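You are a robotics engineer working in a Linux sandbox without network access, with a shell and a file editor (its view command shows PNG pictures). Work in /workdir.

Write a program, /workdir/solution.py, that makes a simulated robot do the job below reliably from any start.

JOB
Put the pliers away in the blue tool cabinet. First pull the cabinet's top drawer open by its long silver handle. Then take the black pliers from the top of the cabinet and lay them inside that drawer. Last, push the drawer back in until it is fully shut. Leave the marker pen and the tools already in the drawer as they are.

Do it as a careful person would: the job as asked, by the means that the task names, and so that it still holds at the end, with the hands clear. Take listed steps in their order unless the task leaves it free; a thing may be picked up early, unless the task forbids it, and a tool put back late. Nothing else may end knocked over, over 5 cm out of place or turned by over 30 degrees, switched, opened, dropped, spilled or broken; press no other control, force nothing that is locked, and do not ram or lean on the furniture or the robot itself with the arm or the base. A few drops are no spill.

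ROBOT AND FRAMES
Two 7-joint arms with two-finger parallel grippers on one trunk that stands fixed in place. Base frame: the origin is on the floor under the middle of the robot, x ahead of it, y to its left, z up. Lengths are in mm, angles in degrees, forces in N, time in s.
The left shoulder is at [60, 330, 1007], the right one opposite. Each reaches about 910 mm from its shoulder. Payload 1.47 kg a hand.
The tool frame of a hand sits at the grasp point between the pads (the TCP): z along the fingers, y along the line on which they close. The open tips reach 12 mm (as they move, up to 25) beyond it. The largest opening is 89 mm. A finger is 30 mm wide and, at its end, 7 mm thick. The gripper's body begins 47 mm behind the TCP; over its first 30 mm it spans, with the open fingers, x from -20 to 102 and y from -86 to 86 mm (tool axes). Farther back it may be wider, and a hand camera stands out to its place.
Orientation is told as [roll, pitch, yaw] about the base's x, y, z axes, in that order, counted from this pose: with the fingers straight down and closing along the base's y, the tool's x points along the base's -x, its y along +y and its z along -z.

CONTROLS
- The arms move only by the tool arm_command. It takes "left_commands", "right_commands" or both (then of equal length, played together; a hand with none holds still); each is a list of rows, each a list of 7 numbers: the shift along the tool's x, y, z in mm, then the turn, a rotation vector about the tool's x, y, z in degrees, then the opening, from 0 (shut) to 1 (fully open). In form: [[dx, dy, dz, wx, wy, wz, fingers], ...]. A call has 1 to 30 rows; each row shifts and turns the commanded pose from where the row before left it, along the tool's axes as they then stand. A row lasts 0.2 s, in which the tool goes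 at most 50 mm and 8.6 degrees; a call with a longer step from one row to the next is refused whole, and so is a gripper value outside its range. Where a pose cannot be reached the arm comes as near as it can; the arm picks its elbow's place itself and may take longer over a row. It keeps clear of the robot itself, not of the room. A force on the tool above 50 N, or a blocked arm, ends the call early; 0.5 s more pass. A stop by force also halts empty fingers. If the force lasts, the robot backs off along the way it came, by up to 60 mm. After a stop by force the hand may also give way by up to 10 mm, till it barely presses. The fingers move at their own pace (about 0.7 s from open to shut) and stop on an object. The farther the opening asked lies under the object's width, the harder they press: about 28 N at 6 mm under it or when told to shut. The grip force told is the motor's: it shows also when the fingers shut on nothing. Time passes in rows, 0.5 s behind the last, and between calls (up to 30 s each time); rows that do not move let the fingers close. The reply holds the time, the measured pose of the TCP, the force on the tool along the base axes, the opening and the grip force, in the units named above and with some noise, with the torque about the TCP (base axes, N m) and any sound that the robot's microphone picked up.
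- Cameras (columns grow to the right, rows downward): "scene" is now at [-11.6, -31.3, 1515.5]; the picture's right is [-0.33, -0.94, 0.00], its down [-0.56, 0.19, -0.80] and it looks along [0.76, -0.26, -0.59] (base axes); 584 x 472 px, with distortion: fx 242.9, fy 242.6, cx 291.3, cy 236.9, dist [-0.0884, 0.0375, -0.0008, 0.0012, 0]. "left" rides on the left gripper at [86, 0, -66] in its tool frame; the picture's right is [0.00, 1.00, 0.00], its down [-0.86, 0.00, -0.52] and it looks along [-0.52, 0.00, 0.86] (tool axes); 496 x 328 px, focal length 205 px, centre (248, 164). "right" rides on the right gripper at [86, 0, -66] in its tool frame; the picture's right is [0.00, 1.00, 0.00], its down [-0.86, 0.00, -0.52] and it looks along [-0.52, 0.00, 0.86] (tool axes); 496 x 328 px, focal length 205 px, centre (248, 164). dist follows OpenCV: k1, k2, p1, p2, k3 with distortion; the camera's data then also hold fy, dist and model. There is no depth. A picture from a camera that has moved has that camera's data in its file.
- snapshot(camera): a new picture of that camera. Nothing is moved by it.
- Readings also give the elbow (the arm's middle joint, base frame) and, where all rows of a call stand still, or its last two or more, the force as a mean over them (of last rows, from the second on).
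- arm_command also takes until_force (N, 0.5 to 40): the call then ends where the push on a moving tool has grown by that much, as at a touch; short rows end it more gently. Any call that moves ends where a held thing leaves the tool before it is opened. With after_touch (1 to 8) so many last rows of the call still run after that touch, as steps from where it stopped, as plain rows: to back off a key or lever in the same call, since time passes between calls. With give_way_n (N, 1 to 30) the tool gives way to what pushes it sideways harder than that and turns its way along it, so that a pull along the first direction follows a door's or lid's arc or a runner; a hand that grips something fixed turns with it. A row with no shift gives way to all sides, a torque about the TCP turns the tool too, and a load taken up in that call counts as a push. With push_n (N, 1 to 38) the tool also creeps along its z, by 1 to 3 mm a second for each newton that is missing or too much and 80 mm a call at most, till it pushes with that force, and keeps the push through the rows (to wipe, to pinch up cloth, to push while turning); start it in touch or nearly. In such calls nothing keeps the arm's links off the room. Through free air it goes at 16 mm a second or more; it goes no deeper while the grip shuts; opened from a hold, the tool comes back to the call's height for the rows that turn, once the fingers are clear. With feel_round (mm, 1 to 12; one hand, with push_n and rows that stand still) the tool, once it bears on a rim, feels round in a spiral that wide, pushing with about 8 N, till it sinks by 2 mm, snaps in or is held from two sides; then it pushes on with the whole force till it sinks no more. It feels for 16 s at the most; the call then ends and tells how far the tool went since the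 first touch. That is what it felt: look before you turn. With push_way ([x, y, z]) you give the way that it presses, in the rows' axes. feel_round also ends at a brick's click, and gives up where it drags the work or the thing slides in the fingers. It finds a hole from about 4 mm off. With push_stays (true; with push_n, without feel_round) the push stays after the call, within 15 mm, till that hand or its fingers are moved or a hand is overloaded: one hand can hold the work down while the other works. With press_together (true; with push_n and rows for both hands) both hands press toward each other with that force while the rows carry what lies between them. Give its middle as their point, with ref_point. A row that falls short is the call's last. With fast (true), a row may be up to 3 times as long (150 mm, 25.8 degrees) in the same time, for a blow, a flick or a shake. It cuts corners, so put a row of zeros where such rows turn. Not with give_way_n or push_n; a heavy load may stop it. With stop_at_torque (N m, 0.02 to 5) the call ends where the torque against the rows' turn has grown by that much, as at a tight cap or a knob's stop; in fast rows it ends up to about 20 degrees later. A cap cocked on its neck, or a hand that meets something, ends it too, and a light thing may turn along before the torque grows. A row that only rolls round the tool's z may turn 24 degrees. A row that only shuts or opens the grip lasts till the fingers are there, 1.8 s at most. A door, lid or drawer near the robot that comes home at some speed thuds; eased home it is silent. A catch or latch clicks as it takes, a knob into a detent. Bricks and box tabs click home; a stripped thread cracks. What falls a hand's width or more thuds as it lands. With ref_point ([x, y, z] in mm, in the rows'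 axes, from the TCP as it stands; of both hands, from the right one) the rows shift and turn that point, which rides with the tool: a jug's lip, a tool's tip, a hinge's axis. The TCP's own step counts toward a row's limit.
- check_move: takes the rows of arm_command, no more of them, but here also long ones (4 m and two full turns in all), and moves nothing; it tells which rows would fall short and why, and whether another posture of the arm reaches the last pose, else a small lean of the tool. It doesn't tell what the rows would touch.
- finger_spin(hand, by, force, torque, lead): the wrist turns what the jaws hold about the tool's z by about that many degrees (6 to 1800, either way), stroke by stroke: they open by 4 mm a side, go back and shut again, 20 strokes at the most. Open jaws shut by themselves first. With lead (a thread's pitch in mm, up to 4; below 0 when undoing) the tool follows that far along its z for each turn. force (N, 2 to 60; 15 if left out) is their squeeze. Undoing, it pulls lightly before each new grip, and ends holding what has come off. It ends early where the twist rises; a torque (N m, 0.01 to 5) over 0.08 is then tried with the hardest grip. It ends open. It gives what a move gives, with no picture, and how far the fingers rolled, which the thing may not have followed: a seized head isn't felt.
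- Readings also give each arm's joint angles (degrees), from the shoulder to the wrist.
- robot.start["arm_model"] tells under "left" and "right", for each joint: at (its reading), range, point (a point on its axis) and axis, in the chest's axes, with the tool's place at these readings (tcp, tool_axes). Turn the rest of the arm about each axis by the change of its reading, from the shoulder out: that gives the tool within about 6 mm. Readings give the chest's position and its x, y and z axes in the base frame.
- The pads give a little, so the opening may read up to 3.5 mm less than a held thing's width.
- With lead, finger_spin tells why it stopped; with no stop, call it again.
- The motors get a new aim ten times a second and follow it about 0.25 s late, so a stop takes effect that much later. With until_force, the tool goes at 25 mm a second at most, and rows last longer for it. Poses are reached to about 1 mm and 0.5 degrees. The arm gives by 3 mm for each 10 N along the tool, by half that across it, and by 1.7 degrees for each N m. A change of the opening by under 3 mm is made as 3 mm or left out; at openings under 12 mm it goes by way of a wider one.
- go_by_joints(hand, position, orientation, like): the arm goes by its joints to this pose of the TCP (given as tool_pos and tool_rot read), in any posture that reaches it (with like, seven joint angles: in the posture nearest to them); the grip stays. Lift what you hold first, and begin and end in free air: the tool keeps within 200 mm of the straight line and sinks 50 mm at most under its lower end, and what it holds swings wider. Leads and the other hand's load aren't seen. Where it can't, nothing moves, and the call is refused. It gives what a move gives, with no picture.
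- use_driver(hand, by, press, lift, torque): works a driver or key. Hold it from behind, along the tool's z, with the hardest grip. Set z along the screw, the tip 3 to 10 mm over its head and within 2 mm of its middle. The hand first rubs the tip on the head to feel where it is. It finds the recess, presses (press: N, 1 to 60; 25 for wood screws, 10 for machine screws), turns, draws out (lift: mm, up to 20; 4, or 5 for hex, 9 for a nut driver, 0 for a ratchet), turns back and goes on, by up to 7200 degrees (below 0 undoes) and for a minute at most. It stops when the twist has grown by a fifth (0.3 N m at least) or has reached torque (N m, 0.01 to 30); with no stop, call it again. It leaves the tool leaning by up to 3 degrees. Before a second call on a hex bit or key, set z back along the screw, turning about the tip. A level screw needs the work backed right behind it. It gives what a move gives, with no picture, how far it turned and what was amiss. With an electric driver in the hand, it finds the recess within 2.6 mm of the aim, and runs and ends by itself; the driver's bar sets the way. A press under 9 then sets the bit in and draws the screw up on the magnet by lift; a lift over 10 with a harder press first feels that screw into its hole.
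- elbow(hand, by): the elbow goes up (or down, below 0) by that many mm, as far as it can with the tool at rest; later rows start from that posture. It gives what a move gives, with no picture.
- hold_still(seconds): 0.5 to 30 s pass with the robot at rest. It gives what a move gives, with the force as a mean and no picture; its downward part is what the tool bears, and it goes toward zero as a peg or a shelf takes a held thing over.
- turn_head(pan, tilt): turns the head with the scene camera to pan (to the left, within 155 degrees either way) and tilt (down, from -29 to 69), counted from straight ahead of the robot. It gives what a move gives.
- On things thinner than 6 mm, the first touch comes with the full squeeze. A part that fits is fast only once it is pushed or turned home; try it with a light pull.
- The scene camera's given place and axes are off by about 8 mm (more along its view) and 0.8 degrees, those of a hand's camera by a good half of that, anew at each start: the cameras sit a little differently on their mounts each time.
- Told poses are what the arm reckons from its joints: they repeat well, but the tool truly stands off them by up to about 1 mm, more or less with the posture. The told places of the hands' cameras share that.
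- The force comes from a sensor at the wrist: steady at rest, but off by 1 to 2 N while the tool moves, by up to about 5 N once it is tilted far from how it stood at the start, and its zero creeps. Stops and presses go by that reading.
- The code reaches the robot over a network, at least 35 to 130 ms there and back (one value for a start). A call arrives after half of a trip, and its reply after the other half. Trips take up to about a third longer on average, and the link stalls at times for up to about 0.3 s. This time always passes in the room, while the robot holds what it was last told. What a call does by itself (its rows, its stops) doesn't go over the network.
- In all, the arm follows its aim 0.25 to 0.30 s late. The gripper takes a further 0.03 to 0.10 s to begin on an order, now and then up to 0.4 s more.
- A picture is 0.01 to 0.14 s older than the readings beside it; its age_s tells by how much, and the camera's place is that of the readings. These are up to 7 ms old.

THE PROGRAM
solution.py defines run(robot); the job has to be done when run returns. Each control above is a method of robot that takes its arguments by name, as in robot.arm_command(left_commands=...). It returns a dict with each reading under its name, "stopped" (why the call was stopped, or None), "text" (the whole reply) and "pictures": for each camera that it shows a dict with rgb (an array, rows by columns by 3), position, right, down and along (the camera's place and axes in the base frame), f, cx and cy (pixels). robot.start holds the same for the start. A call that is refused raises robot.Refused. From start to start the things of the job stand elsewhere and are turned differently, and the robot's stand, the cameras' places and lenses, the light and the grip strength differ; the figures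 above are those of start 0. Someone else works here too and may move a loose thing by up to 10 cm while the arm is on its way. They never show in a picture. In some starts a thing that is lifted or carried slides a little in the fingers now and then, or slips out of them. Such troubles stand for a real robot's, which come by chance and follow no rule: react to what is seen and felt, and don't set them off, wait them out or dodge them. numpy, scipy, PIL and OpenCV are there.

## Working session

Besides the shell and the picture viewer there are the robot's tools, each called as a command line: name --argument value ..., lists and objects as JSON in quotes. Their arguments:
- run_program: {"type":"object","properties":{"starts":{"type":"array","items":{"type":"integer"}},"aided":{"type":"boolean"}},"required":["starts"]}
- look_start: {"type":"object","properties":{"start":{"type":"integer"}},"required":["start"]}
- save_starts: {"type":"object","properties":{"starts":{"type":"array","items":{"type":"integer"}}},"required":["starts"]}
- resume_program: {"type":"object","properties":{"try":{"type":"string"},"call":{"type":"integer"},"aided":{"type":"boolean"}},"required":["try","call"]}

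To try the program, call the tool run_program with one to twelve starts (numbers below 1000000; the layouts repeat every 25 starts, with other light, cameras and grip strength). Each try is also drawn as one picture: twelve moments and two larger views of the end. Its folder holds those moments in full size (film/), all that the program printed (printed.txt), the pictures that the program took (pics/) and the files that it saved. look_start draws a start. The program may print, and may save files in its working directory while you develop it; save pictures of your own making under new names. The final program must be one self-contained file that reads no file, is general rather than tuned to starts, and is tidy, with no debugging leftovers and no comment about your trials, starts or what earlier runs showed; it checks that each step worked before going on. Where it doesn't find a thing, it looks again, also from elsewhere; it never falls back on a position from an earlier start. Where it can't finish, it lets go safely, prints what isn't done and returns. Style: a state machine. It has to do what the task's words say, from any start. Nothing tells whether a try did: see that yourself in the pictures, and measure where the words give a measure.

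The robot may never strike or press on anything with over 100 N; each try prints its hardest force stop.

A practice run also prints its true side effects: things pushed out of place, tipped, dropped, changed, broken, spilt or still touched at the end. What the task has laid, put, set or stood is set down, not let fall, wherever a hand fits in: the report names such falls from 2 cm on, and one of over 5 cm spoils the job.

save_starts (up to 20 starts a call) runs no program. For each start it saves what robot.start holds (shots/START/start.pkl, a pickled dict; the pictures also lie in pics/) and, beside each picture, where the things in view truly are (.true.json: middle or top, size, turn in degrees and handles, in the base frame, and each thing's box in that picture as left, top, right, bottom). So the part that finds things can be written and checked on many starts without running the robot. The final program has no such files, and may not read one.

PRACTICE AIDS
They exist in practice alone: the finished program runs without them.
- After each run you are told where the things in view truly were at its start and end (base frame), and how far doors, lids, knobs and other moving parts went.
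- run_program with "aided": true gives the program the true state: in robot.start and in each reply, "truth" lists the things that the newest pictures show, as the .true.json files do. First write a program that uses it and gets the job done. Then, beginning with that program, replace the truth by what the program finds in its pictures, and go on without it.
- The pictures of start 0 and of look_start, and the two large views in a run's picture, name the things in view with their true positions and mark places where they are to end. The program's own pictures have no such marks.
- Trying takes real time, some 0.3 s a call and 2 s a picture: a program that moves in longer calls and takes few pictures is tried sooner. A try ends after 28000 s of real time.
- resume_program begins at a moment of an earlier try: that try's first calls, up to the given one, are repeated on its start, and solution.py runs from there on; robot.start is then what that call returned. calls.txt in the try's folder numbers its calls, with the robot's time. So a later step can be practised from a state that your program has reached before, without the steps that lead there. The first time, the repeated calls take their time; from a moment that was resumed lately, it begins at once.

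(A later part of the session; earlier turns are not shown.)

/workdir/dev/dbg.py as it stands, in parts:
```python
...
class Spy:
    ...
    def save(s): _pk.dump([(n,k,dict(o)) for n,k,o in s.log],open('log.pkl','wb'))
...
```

run_program --starts '[1000,1001,1002,1003,1004,1005,1006,1007,1008,1009,1010,1011]' --aided false

```text
start 1000: the program ran to its end; ended at 293 s after 127 calls; force stops 0; side effects: none; picture: runs/020_start1000/film.png
truly, at the start (base frame, mm): top tool cabinet drawer middle [750.0, -367.0, 872.0], slid to 0.0 (shut 0.0, open 375.0); pliers middle [719.0, -547.0, 968.0], turned -115.0 degrees; marker middle [531.0, -413.0, 968.0], turned 0.0 degrees; marker cap middle [531.0, -465.0, 968.0], turned 0.0 degrees
truly, at the end (base frame, mm): top tool cabinet drawer middle [750.0, -367.0, 872.0], slid to -0.0 (shut 0.0, open 375.0); marker cap middle [531.0, -465.0, 968.0], turned 0.0 degrees; marker middle [531.0, -413.0, 968.0], turned 0.0 degrees
truly, parts that move: top tool cabinet drawer slides from 0 (shut) to 375 (open) mm: 0 at the start, 0 to 312.6 on the way, -0 at the end; bottom middle fittings cabinet drawer slides from 0 (shut) to 125 (open) mm: 0 at the start, 0 to 0 on the way, 0 at the end; top middle fittings cabinet drawer slides from 0 (shut) to 125 (open) mm: 0 at the start, 0 to 0 on the way, 0 at the end; bottom left fittings cabinet drawer slides from 0 (shut) to 125 (open) mm: 0 at the start, 0 to 0 on the way, 0 at the end; top left fittings cabinet drawer slides from 0 (shut) to 125 (open) mm: 0 at the start, 0 to 0 on the way, 0 at the end; second tool cabinet drawer slides from 0 (shut) to 375 (open) mm: 0 at the start, 0 to 0 on the way, 0 at the end; third tool cabinet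 drawer slides from 0 (shut) to 375 (open) mm: 0 at the start, 0 to 0 on the way, 0 at the end; fourth tool cabinet drawer slides from 0 (shut) to 375 (open) mm: 0 at the start, 0 to 0 on the way, 0 at the end
Trying to take the pliers: they slipped out as they were lifted.
Trying to lay the pliers in the drawer: they slipped out on the way.
The pliers are in the drawer and it is shut.

start 1001: the program ran to its end; ended at 245 s after 105 calls; force stops 0; side effects: none; picture: runs/020_start1001/film.png
truly, at the start (base frame, mm): top tool cabinet drawer middle [700.0, -417.0, 872.0], slid to 0.0 (shut 0.0, open 375.0); pliers middle [581.0, -463.0, 968.0], turned -60.0 degrees; marker middle [481.0, -463.0, 968.0], turned 0.0 degrees; marker cap middle [481.0, -515.0, 968.0], turned 0.0 degrees
truly, at the end (base frame, mm): top tool cabinet drawer middle [700.0, -417.0, 872.0], slid to -0.0 (shut 0.0, open 375.0); marker cap middle [481.0, -515.0, 968.0], turned 0.0 degrees; marker middle [481.0, -463.0, 968.0], turned 0.0 degrees; bottom right fittings cabinet drawer middle [594.0, -664.0, 1282.0], slid to 0.0 (shut 0.0, open 125.0)
truly, parts that move: top tool cabinet drawer slides from 0 (shut) to 375 (open) mm: 0 at the start, 0 to 310.7 on the way, -0 at the end; bottom right fittings cabinet drawer slides from 0 (shut) to 125 (open) mm: 0 at the start, 0 to 0 on the way, 0 at the end; bottom middle fittings cabinet drawer slides from 0 (shut) to 125 (open) mm: 0 at the start, 0 to 0 on the way, 0 at the end; bottom left fittings cabinet drawer slides from 0 (shut) to 125 (open) mm: 0 at the start, 0 to 0 on the way, 0 at the end; second tool cabinet drawer slides from 0 (shut) to 375 (open) mm: 0 at the start, 0 to 0 on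 the way, 0 at the end; third tool cabinet drawer slides from 0 (shut) to 375 (open) mm: 0 at the start, 0 to 0 on the way, 0 at the end; fourth tool cabinet drawer slides from 0 (shut) to 375 (open) mm: 0 at the start, 0 to 0 on the way, 0 at the end
Trying to take the pliers: they slipped out as they were lifted.
Trying to take the pliers: they slipped out as they were lifted.
The pliers are in the drawer and it is shut.

start 1002: the program ran to its end; ended at 173 s after 75 calls; force stops 0; side effects: none; picture: runs/020_start1002/film.png
truly, at the start (base frame, mm): top tool cabinet drawer middle [700.0, -417.0, 872.0], slid to 0.0 (shut 0.0, open 375.0); pliers middle [641.0, -444.0, 968.0], turned 142.0 degrees; marker middle [481.0, -463.0, 968.0], turned 0.0 degrees; marker cap middle [481.0, -515.0, 968.0], turned 0.0 degrees
truly, at the end (base frame, mm): top tool cabinet drawer middle [700.0, -417.0, 872.0], slid to -0.0 (shut 0.0, open 375.0); marker cap middle [481.0, -515.0, 968.0], turned 0.0 degrees; marker middle [481.0, -463.0, 968.0], turned 0.0 degrees; bottom right fittings cabinet drawer middle [594.0, -664.0, 1282.0], slid to 0.0 (shut 0.0, open 125.0)
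truly, parts that move: top tool cabinet drawer slides from 0 (shut) to 375 (open) mm: 0 at the start, 0 to 311.8 on the way, -0 at the end; bottom right fittings cabinet drawer slides from 0 (shut) to 125 (open) mm: 0 at the start, 0 to 0 on the way, 0 at the end; top right fittings cabinet drawer slides from 0 (shut) to 125 (open) mm: 0 at the start, 0 to 0 on the way, 0 at the end; bottom middle fittings cabinet drawer slides from 0 (shut) to 125 (open) mm: 0 at the start, 0 to 0 on the way, 0 at the end; top middle fittings cabinet drawer slides from 0 (shut) to 125 (open) mm: 0 at the start, 0 to 0 on the way, 0 at the end; second tool cabinet drawer slides from 0 (shut) to 375 (open) mm: 0 at the start, 0 to 0 on the way, 0 at the end; third tool cabinet drawer slides from 0 (shut) to 375 (open) mm: 0 at the start, 0 to 0 on the way, 0 at the end; fourth tool cabinet drawer slides from 0 (shut) to 375 (open) mm: 0 at the start, 0 to 0 on the way, 0 at the end
The pliers are in the drawer and it is shut.

start 1003: the program ran to its end; ended at 209 s after 90 calls; force stops 0; side effects: none; picture: runs/020_start1003/film.png
truly, at the start (base frame, mm): top tool cabinet drawer middle [700.0, -317.0, 872.0], slid to 0.0 (shut 0.0, open 375.0); pliers middle [600.0, -291.0, 968.0], turned -41.0 degrees; marker middle [481.0, -363.0, 968.0], turned 0.0 degrees; marker cap middle [481.0, -415.0, 968.0], turned 0.0 degrees
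truly, at the end (base frame, mm): top tool cabinet drawer middle [700.0, -317.0, 872.0], slid to -0.0 (shut 0.0, open 375.0); marker cap middle [481.0, -415.0, 968.0], turned 0.0 degrees; bottom right fittings cabinet drawer middle [594.0, -564.0, 1282.0], slid to 0.0 (shut 0.0, open 125.0); marker middle [481.0, -363.0, 968.0], turned 0.0 degrees; top right fittings cabinet drawer middle [594.0, -564.0, 1363.0], slid to 0.0 (shut 0.0, open 125.0)
truly, parts that move: top tool cabinet drawer slides from 0 (shut) to 375 (open) mm: 0 at the start, 0 to 312.4 on the way, -0 at the end; bottom right fittings cabinet drawer slides from 0 (shut) to 125 (open) mm: 0 at the start, 0 to 0 on the way, 0 at the end; second tool cabinet drawer slides from 0 (shut) to 375 (open) mm: 0 at the start, 0 to 0 on the way, 0 at the end; third tool cabinet drawer slides from 0 (shut) to 375 (open) mm: 0 at the start, 0 to 0 on the way, 0 at the end; fourth tool cabinet drawer slides from 0 (shut) to 375 (open) mm: 0 at the start, 0 to 0 on the way, 0 at the end; top right fittings cabinet drawer slides from 0 (shut) to 125 (open) mm: 0 at the start, 0 to 0 on the way, 0 at the end
Trying to take the pliers: they do not lie between the fingers.
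The pliers are in the drawer and it is shut.

start 1004: the program ran to its end; ended at 280 s after 122 calls; force stops 0; side effects: none; picture: runs/020_start1004/film.png
truly, at the start (base frame, mm): top tool cabinet drawer middle [700.0, -317.0, 872.0], slid to 0.0 (shut 0.0, open 375.0); pliers middle [870.0, -380.0, 968.0], turned 152.0 degrees; marker middle [481.0, -363.0, 968.0], turned 0.0 degrees; marker cap middle [481.0, -415.0, 968.0], turned 0.0 degrees
truly, at the end (base frame, mm): top tool cabinet drawer middle [700.0, -317.0, 872.0], slid to -0.0 (shut 0.0, open 375.0); marker cap middle [481.0, -415.0, 968.0], turned 0.0 degrees; bottom right fittings cabinet drawer middle [594.0, -564.0, 1282.0], slid to 0.0 (shut 0.0, open 125.0); marker middle [481.0, -363.0, 968.0], turned 0.0 degrees; top right fittings cabinet drawer middle [594.0, -564.0, 1363.0], slid to 0.0 (shut 0.0, open 125.0)
truly, parts that move: top tool cabinet drawer slides from 0 (shut) to 375 (open) mm: 0 at the start, 0 to 311.5 on the way, -0 at the end; bottom right fittings cabinet drawer slides from 0 (shut) to 125 (open) mm: 0 at the start, 0 to 0 on the way, 0 at the end; second tool cabinet drawer slides from 0 (shut) to 375 (open) mm: 0 at the start, 0 to 0 on the way, 0 at the end; third tool cabinet drawer slides from 0 (shut) to 375 (open) mm: 0 at the start, 0 to 0 on the way, 0 at the end; fourth tool cabinet drawer slides from 0 (shut) to 375 (open) mm: 0 at the start, 0 to 0 on the way, 0 at the end; top right fittings cabinet drawer slides from 0 (shut) to 125 (open) mm: 0 at the start, 0 to 0 on the way, 0 at the end
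Trying to set the pliers down for a firmer grip: they slipped out on the way.
Trying to take the pliers: the fingers did not get down beside them.
Trying to take the pliers: they slipped out as they were lifted.
The pliers are in the drawer and it is shut.

start 1005: the program ran to its end; ended at 250 s after 108 calls; force stops 0; side effects: none; picture: runs/020_start1005/film.png
truly, at the start (base frame, mm): top tool cabinet drawer middle [755.0, 235.0, 872.0], slid to 0.0 (shut 0.0, open 375.0); pliers middle [887.0, 413.0, 968.0], turned -44.0 degrees
truly, at the end (base frame, mm): top tool cabinet drawer middle [755.0, 235.0, 872.0], slid to -0.0 (shut 0.0, open 375.0); pliers middle [746.0, 125.0, 860.0], turned 26.0 degrees
truly, parts that move: top tool cabinet drawer slides from 0 (shut) to 375 (open) mm: 0 at the start, 0 to 311.5 on the way, -0 at the end; bottom right fittings cabinet drawer slides from 0 (shut) to 125 (open) mm: 0 at the start, 0 to 0 on the way, 0 at the end; bottom middle fittings cabinet drawer slides from 0 (shut) to 125 (open) mm: 0 at the start, 0 to 0 on the way, 0 at the end; top right fittings cabinet drawer slides from 0 (shut) to 125 (open) mm: 0 at the start, 0 to 0 on the way, 0 at the end; top middle fittings cabinet drawer slides from 0 (shut) to 125 (open) mm: 0 at the start, 0 to 0 on the way, 0 at the end; bottom left fittings cabinet drawer slides from 0 (shut) to 125 (open) mm: 0 at the start, 0 to 0 on the way, 0 at the end; top left fittings cabinet drawer slides from 0 (shut) to 125 (open) mm: 0 at the start, 0 to 0 on the way, 0 at the end; second tool cabinet drawer slides from 0 (shut) to 375 (open) mm: 0 at the start, 0 to 0 on the way, 0 at the end
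The pliers are in the drawer and it is shut.

start 1006: the program ran to its end; ended at 286 s after 134 calls; force stops 0; side effects: none; picture: runs/020_start1006/film.png
truly, at the start (base frame, mm): top tool cabinet drawer middle [825.0, -48.0, 872.0], slid to 0.0 (shut 0.0, open 375.0); pliers middle [917.0, -174.0, 968.0], turned 22.0 degrees; marker middle [703.0, -235.0, 968.0], turned 45.0 degrees; marker cap middle [740.0, -271.0, 968.0], turned 45.0 degrees
truly, at the end (base frame, mm): top tool cabinet drawer middle [825.0, -48.0, 872.0], slid to -0.0 (shut 0.0, open 375.0); hard plastic tile mould middle [400.0, 753.0, 911.0], turned -41.0 degrees
truly, parts that move: top tool cabinet drawer slides from 0 (shut) to 375 (open) mm: 0 at the start, 0 to 309.8 on the way, -0 at the end; bottom right fittings cabinet drawer slides from 0 (shut) to 125 (open) mm: 0 at the start, 0 to 0 on the way, 0 at the end; top right fittings cabinet drawer slides from 0 (shut) to 125 (open) mm: 0 at the start, 0 to 0 on the way, 0 at the end; bottom middle fittings cabinet drawer slides from 0 (shut) to 125 (open) mm: 0 at the start, 0 to 0 on the way, 0 at the end; top middle fittings cabinet drawer slides from 0 (shut) to 125 (open) mm: 0 at the start, 0 to 0 on the way, 0 at the end; bottom left fittings cabinet drawer slides from 0 (shut) to 125 (open) mm: 0 at the start, 0 to 0 on the way, 0 at the end; second tool cabinet drawer slides from 0 (shut) to 375 (open) mm: 0 at the start, 0 to 0 on the way, 0 at the end; third tool cabinet drawer slides from 0 (shut) to 375 (open) mm: 0 at the start, 0 to 0 on the way, 0 at the end
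Trying to set the pliers down for a firmer grip: they slipped out on the way.
Trying to take the pliers: they slipped out as they were lifted.
The pliers are in the drawer and it is shut.

start 1007: the program ran to its end; ended at 173 s after 77 calls; force stops 0; side effects: none; picture: runs/020_start1007/film.png
truly, at the start (base frame, mm): top tool cabinet drawer middle [700.0, -367.0, 872.0], slid to 0.0 (shut 0.0, open 375.0); pliers middle [618.0, -396.0, 968.0], turned 7.0 degrees; marker middle [481.0, -413.0, 968.0], turned 0.0 degrees; marker cap middle [481.0, -465.0, 968.0], turned 0.0 degrees
truly, at the end (base frame, mm): top tool cabinet drawer middle [700.0, -367.0, 872.0], slid to -0.0 (shut 0.0, open 375.0); marker cap middle [481.0, -465.0, 968.0], turned 0.0 degrees; marker middle [481.0, -413.0, 968.0], turned 0.0 degrees; bottom right fittings cabinet drawer middle [594.0, -614.0, 1282.0], slid to 0.0 (shut 0.0, open 125.0); top right fittings cabinet drawer middle [594.0, -614.0, 1363.0], slid to 0.0 (shut 0.0, open 125.0)
truly, parts that move: top tool cabinet drawer slides from 0 (shut) to 375 (open) mm: 0 at the start, 0 to 311.8 on the way, -0 at the end; bottom right fittings cabinet drawer slides from 0 (shut) to 125 (open) mm: 0 at the start, 0 to 0 on the way, 0 at the end; second tool cabinet drawer slides from 0 (shut) to 375 (open) mm: 0 at the start, 0 to 0 on the way, 0 at the end; third tool cabinet drawer slides from 0 (shut) to 375 (open) mm: 0 at the start, 0 to 0 on the way, 0 at the end; fourth tool cabinet drawer slides from 0 (shut) to 375 (open) mm: 0 at the start, 0 to 0 on the way, 0 at the end; top right fittings cabinet drawer slides from 0 (shut) to 125 (open) mm: 0 at the start, 0 to 0 on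 the way, 0 at the end
The pliers are in the drawer and it is shut.

start 1008: the program ran to its end; ended at 249 s after 113 calls; force stops 0; side effects: none; picture: runs/020_start1008/film.png
truly, at the start (base frame, mm): top tool cabinet drawer middle [550.0, -517.0, 872.0], slid to 0.0 (shut 0.0, open 375.0); pliers middle [643.0, -674.0, 968.0], turned 148.0 degrees; marker middle [330.0, -563.0, 968.0], turned 0.0 degrees; marker cap middle [331.0, -615.0, 968.0], turned 0.0 degrees; bottom middle fittings cabinet drawer middle [550.0, -764.0, 1282.0], slid to 0.0 (shut 0.0, open 125.0); top middle fittings cabinet drawer middle [550.0, -764.0, 1363.0], slid to 0.0 (shut 0.0, open 125.0); bottom left fittings cabinet drawer middle [656.0, -764.0, 1282.0], slid to 0.0 (shut 0.0, open 125.0); top left fittings cabinet drawer middle [656.0, -764.0, 1363.0], slid to 0.0 (shut 0.0, open 125.0); second tool cabinet drawer middle [550.0, -517.0, 779.0], slid to 0.0 (shut 0.0, open 375.0)
truly, at the end (base frame, mm): top tool cabinet drawer middle [550.0, -517.0, 872.0], slid to -0.0 (shut 0.0, open 375.0); marker middle [330.0, -563.0, 968.0], turned 0.0 degrees; marker cap middle [331.0, -615.0, 968.0], turned 0.0 degrees; bottom right fittings cabinet drawer middle [444.0, -764.0, 1282.0], slid to 0.0 (shut 0.0, open 125.0); top right fittings cabinet drawer middle [444.0, -764.0, 1363.0], slid to 0.0 (shut 0.0, open 125.0); bottom middle fittings cabinet drawer middle [550.0, -764.0, 1282.0], slid to 0.0 (shut 0.0, open 125.0)
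truly, parts that move: top tool cabinet drawer slides from 0 (shut) to 375 (open) mm: 0 at the start, 0 to 312.8 on the way, -0 at the end; bottom middle fittings cabinet drawer slides from 0 (shut) to 125 (open) mm: 0 at the start, 0 to 0 on the way, 0 at the end; top middle fittings cabinet drawer slides from 0 (shut) to 125 (open) mm: 0 at the start, 0 to 0 on the way, 0 at the end; bottom left fittings cabinet drawer slides from 0 (shut) to 125 (open) mm: 0 at the start, 0 to 0 on the way, 0 at the end; top left fittings cabinet drawer slides from 0 (shut) to 125 (open) mm: 0 at the start, 0 to 0 on the way, 0 at the end; second tool cabinet drawer slides from 0 (shut) to 375 (open) mm: 0 at the start, 0 to 0 on the way, 0 at the end; third tool cabinet drawer slides from 0 (shut) to 375 (open) mm: 0 at the start, 0 to 0 on the way, 0 at the end; fourth tool cabinet drawer slides from 0 (shut) to 375 (open) mm: 0 at the start, 0 to 0 on the way, 0 at the end
Trying to take the pliers: they do not lie between the fingers.
The pliers are in the drawer and it is shut.

start 1009: the program ran to its end; ended at 310 s after 129 calls; force stops 0; side effects: none; picture: runs/020_start1009/film.png
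truly, at the start (base frame, mm): top tool cabinet drawer middle [700.0, -267.0, 872.0], slid to 0.0 (shut 0.0, open 375.0); pliers middle [681.0, -422.0, 968.0], turned -41.0 degrees; marker middle [481.0, -313.0, 968.0], turned 0.0 degrees; marker cap middle [481.0, -365.0, 968.0], turned 0.0 degrees; top right fittings cabinet drawer middle [594.0, -514.0, 1363.0], slid to 0.0 (shut 0.0, open 125.0)
truly, at the end (base frame, mm): top tool cabinet drawer middle [700.0, -267.0, 872.0], slid to -0.0 (shut 0.0, open 375.0); pliers middle [566.0, -340.0, 860.0], turned -16.0 degrees; bottom right fittings cabinet drawer middle [594.0, -514.0, 1282.0], slid to 0.0 (shut 0.0, open 125.0); marker cap middle [481.0, -365.0, 968.0], turned 0.0 degrees; top right fittings cabinet drawer middle [594.0, -514.0, 1363.0], slid to 0.0 (shut 0.0, open 125.0); marker middle [481.0, -313.0, 968.0], turned 0.0 degrees
truly, parts that move: top tool cabinet drawer slides from 0 (shut) to 375 (open) mm: 0 at the start, 0 to 311.2 on the way, -0 at the end; top right fittings cabinet drawer slides from 0 (shut) to 125 (open) mm: 0 at the start, 0 to 0 on the way, 0 at the end; second tool cabinet drawer slides from 0 (shut) to 375 (open) mm: 0 at the start, 0 to 0 on the way, 0 at the end; third tool cabinet drawer slides from 0 (shut) to 375 (open) mm: 0 at the start, 0 to 0 on the way, 0 at the end; fourth tool cabinet drawer slides from 0 (shut) to 375 (open) mm: 0 at the start, 0 to 0 on the way, 0 at the end; bottom right fittings cabinet drawer slides from 0 (shut) to 125 (open) mm: 0 at the start, 0 to 0 on the way, 0 at the end
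Trying to take the pliers: they do not lie between the fingers.
The pliers are in the drawer and it is shut.

start 1010: the program ran to its end; ended at 168 s after 78 calls; force stops 0; side effects: none; picture: runs/020_start1010/film.png
truly, at the start (base frame, mm): top tool cabinet drawer middle [700.0, -367.0, 872.0], slid to 0.0 (shut 0.0, open 375.0); pliers middle [717.0, -424.0, 968.0], turned -37.0 degrees; marker middle [481.0, -413.0, 968.0], turned 0.0 degrees; marker cap middle [481.0, -465.0, 968.0], turned 0.0 degrees
truly, at the end (base frame, mm): top tool cabinet drawer middle [700.0, -367.0, 872.0], slid to -0.0 (shut 0.0, open 375.0); marker cap middle [481.0, -465.0, 968.0], turned 0.0 degrees; marker middle [481.0, -413.0, 968.0], turned 0.0 degrees; bottom right fittings cabinet drawer middle [594.0, -614.0, 1282.0], slid to 0.0 (shut 0.0, open 125.0); top right fittings cabinet drawer middle [594.0, -614.0, 1363.0], slid to 0.0 (shut 0.0, open 125.0)
truly, parts that move: top tool cabinet drawer slides from 0 (shut) to 375 (open) mm: 0 at the start, 0 to 310.7 on the way, -0 at the end; bottom right fittings cabinet drawer slides from 0 (shut) to 125 (open) mm: 0 at the start, 0 to 0 on the way, 0 at the end; top right fittings cabinet drawer slides from 0 (shut) to 125 (open) mm: 0 at the start, 0 to 0 on the way, 0 at the end; second tool cabinet drawer slides from 0 (shut) to 375 (open) mm: 0 at the start, 0 to 0 on the way, 0 at the end; third tool cabinet drawer slides from 0 (shut) to 375 (open) mm: 0 at the start, 0 to 0 on the way, 0 at the end; fourth tool cabinet drawer slides from 0 (shut) to 375 (open) mm: 0 at the start, 0 to 0 on the way, 0 at the end
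The pliers are in the drawer and it is shut.

start 1011: the program ran to its end; ended at 271 s after 114 calls; force stops 0; side effects: none; picture: runs/020_start1011/film.png
truly, at the start (base frame, mm): top tool cabinet drawer middle [700.0, -167.0, 872.0], slid to 0.0 (shut 0.0, open 375.0); pliers middle [800.0, -137.0, 968.0], turned -93.0 degrees; marker middle [481.0, -213.0, 968.0], turned 0.0 degrees; marker cap middle [481.0, -265.0, 968.0], turned 0.0 degrees; bottom right fittings cabinet drawer middle [594.0, -414.0, 1282.0], slid to 0.0 (shut 0.0, open 125.0); top right fittings cabinet drawer middle [594.0, -414.0, 1363.0], slid to 0.0 (shut 0.0, open 125.0); bottom middle fittings cabinet drawer middle [700.0, -414.0, 1282.0], slid to 0.0 (shut 0.0, open 125.0)
truly, at the end (base frame, mm): top tool cabinet drawer middle [700.0, -167.0, 872.0], slid to -0.0 (shut 0.0, open 375.0); marker cap middle [481.0, -265.0, 968.0], turned 0.0 degrees; bottom right fittings cabinet drawer middle [594.0, -414.0, 1282.0], slid to 0.0 (shut 0.0, open 125.0); marker middle [481.0, -213.0, 968.0], turned 0.0 degrees; top right fittings cabinet drawer middle [594.0, -414.0, 1363.0], slid to 0.0 (shut 0.0, open 125.0); bottom middle fittings cabinet drawer middle [700.0, -414.0, 1282.0], slid to 0.0 (shut 0.0, open 125.0); top middle fittings cabinet drawer middle [700.0, -414.0, 1363.0], slid to 0.0 (shut 0.0, open 125.0)
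truly, parts that move: top tool cabinet drawer slides from 0 (shut) to 375 (open) mm: 0 at the start, 0 to 311 on the way, -0 at the end; bottom right fittings cabinet drawer slides from 0 (shut) to 125 (open) mm: 0 at the start, 0 to 0 on the way, 0 at the end; top right fittings cabinet drawer slides from 0 (shut) to 125 (open) mm: 0 at the start, 0 to 0 on the way, 0 at the end; bottom middle fittings cabinet drawer slides from 0 (shut) to 125 (open) mm: 0 at the start, 0 to 0 on the way, 0 at the end; second tool cabinet drawer slides from 0 (shut) to 375 (open) mm: 0 at the start, 0 to 0 on the way, 0 at the end; third tool cabinet drawer slides from 0 (shut) to 375 (open) mm: 0 at the start, 0 to 0 on the way, 0 at the end; fourth tool cabinet drawer slides from 0 (shut) to 375 (open) mm: 0 at the start, 0 to 0 on the way, 0 at the end; top middle fittings cabinet drawer slides from 0 (shut) to 125 (open) mm: 0 at the start, 0 to 0 on the way, 0 at the end
The pliers are in the drawer and it is shut.
```

```bash
cd /workdir && ls runs/020_start1000 runs/020_start1000/pics | head -60 && cat > dev/last.py <<'EOF'
import sys, glob, os
from PIL import Image, ImageDraw
runs = sorted(glob.glob(f'/workdir/runs/{sys.argv[1]}_start*'))
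W, H = 496, 328
cols = 3
im = Image.new('RGB', (W*cols, H*((len(runs)+cols-1)//cols)))
for i, r in enumerate(runs):
    calls = open(r + '/calls.txt').read().splitlines()
    pics = sorted(p for p in glob.glob(r + '/pics/*.png'))
    p = pics[-1]
    a = Image.open(p).convert('RGB').resize((W, H))
    a = a.point(lambda v: int(255*(v/255)**0.7))
    ImageDraw.Draw(a).text((4, 4), os.path.basename(r) + ' ' + os.path.basename(p), fill=(255, 255, 0))
    im.paste(a, (W*(i % cols), H*(i//cols)))
im.save(f'/workdir/dev/last_{sys.argv[1]}.png')
EOF
python3 dev/last.py 020
```

```text
runs/020_start1000:
calls.txt
film
film.png
pics
printed.txt
solution.py

runs/020_start1000/pics:
000_left.json
000_left.png
000_right.json
000_right.png
000_scene.json
000_scene.png
006_right.json
006_right.png
040_left.json
040_left.png
048_right.json
048_right.png
053_right.json
053_right.png
067_right.json
067_right.png
071_right.json
071_right.png
077_right.json
077_right.png
085_right.json
085_right.png
088_right.json
088_right.png
095_right.json
095_right.png
106_right.json
106_right.png
109_right.json
109_right.png
116_right.json
116_right.png
132_right.json
132_right.png
```

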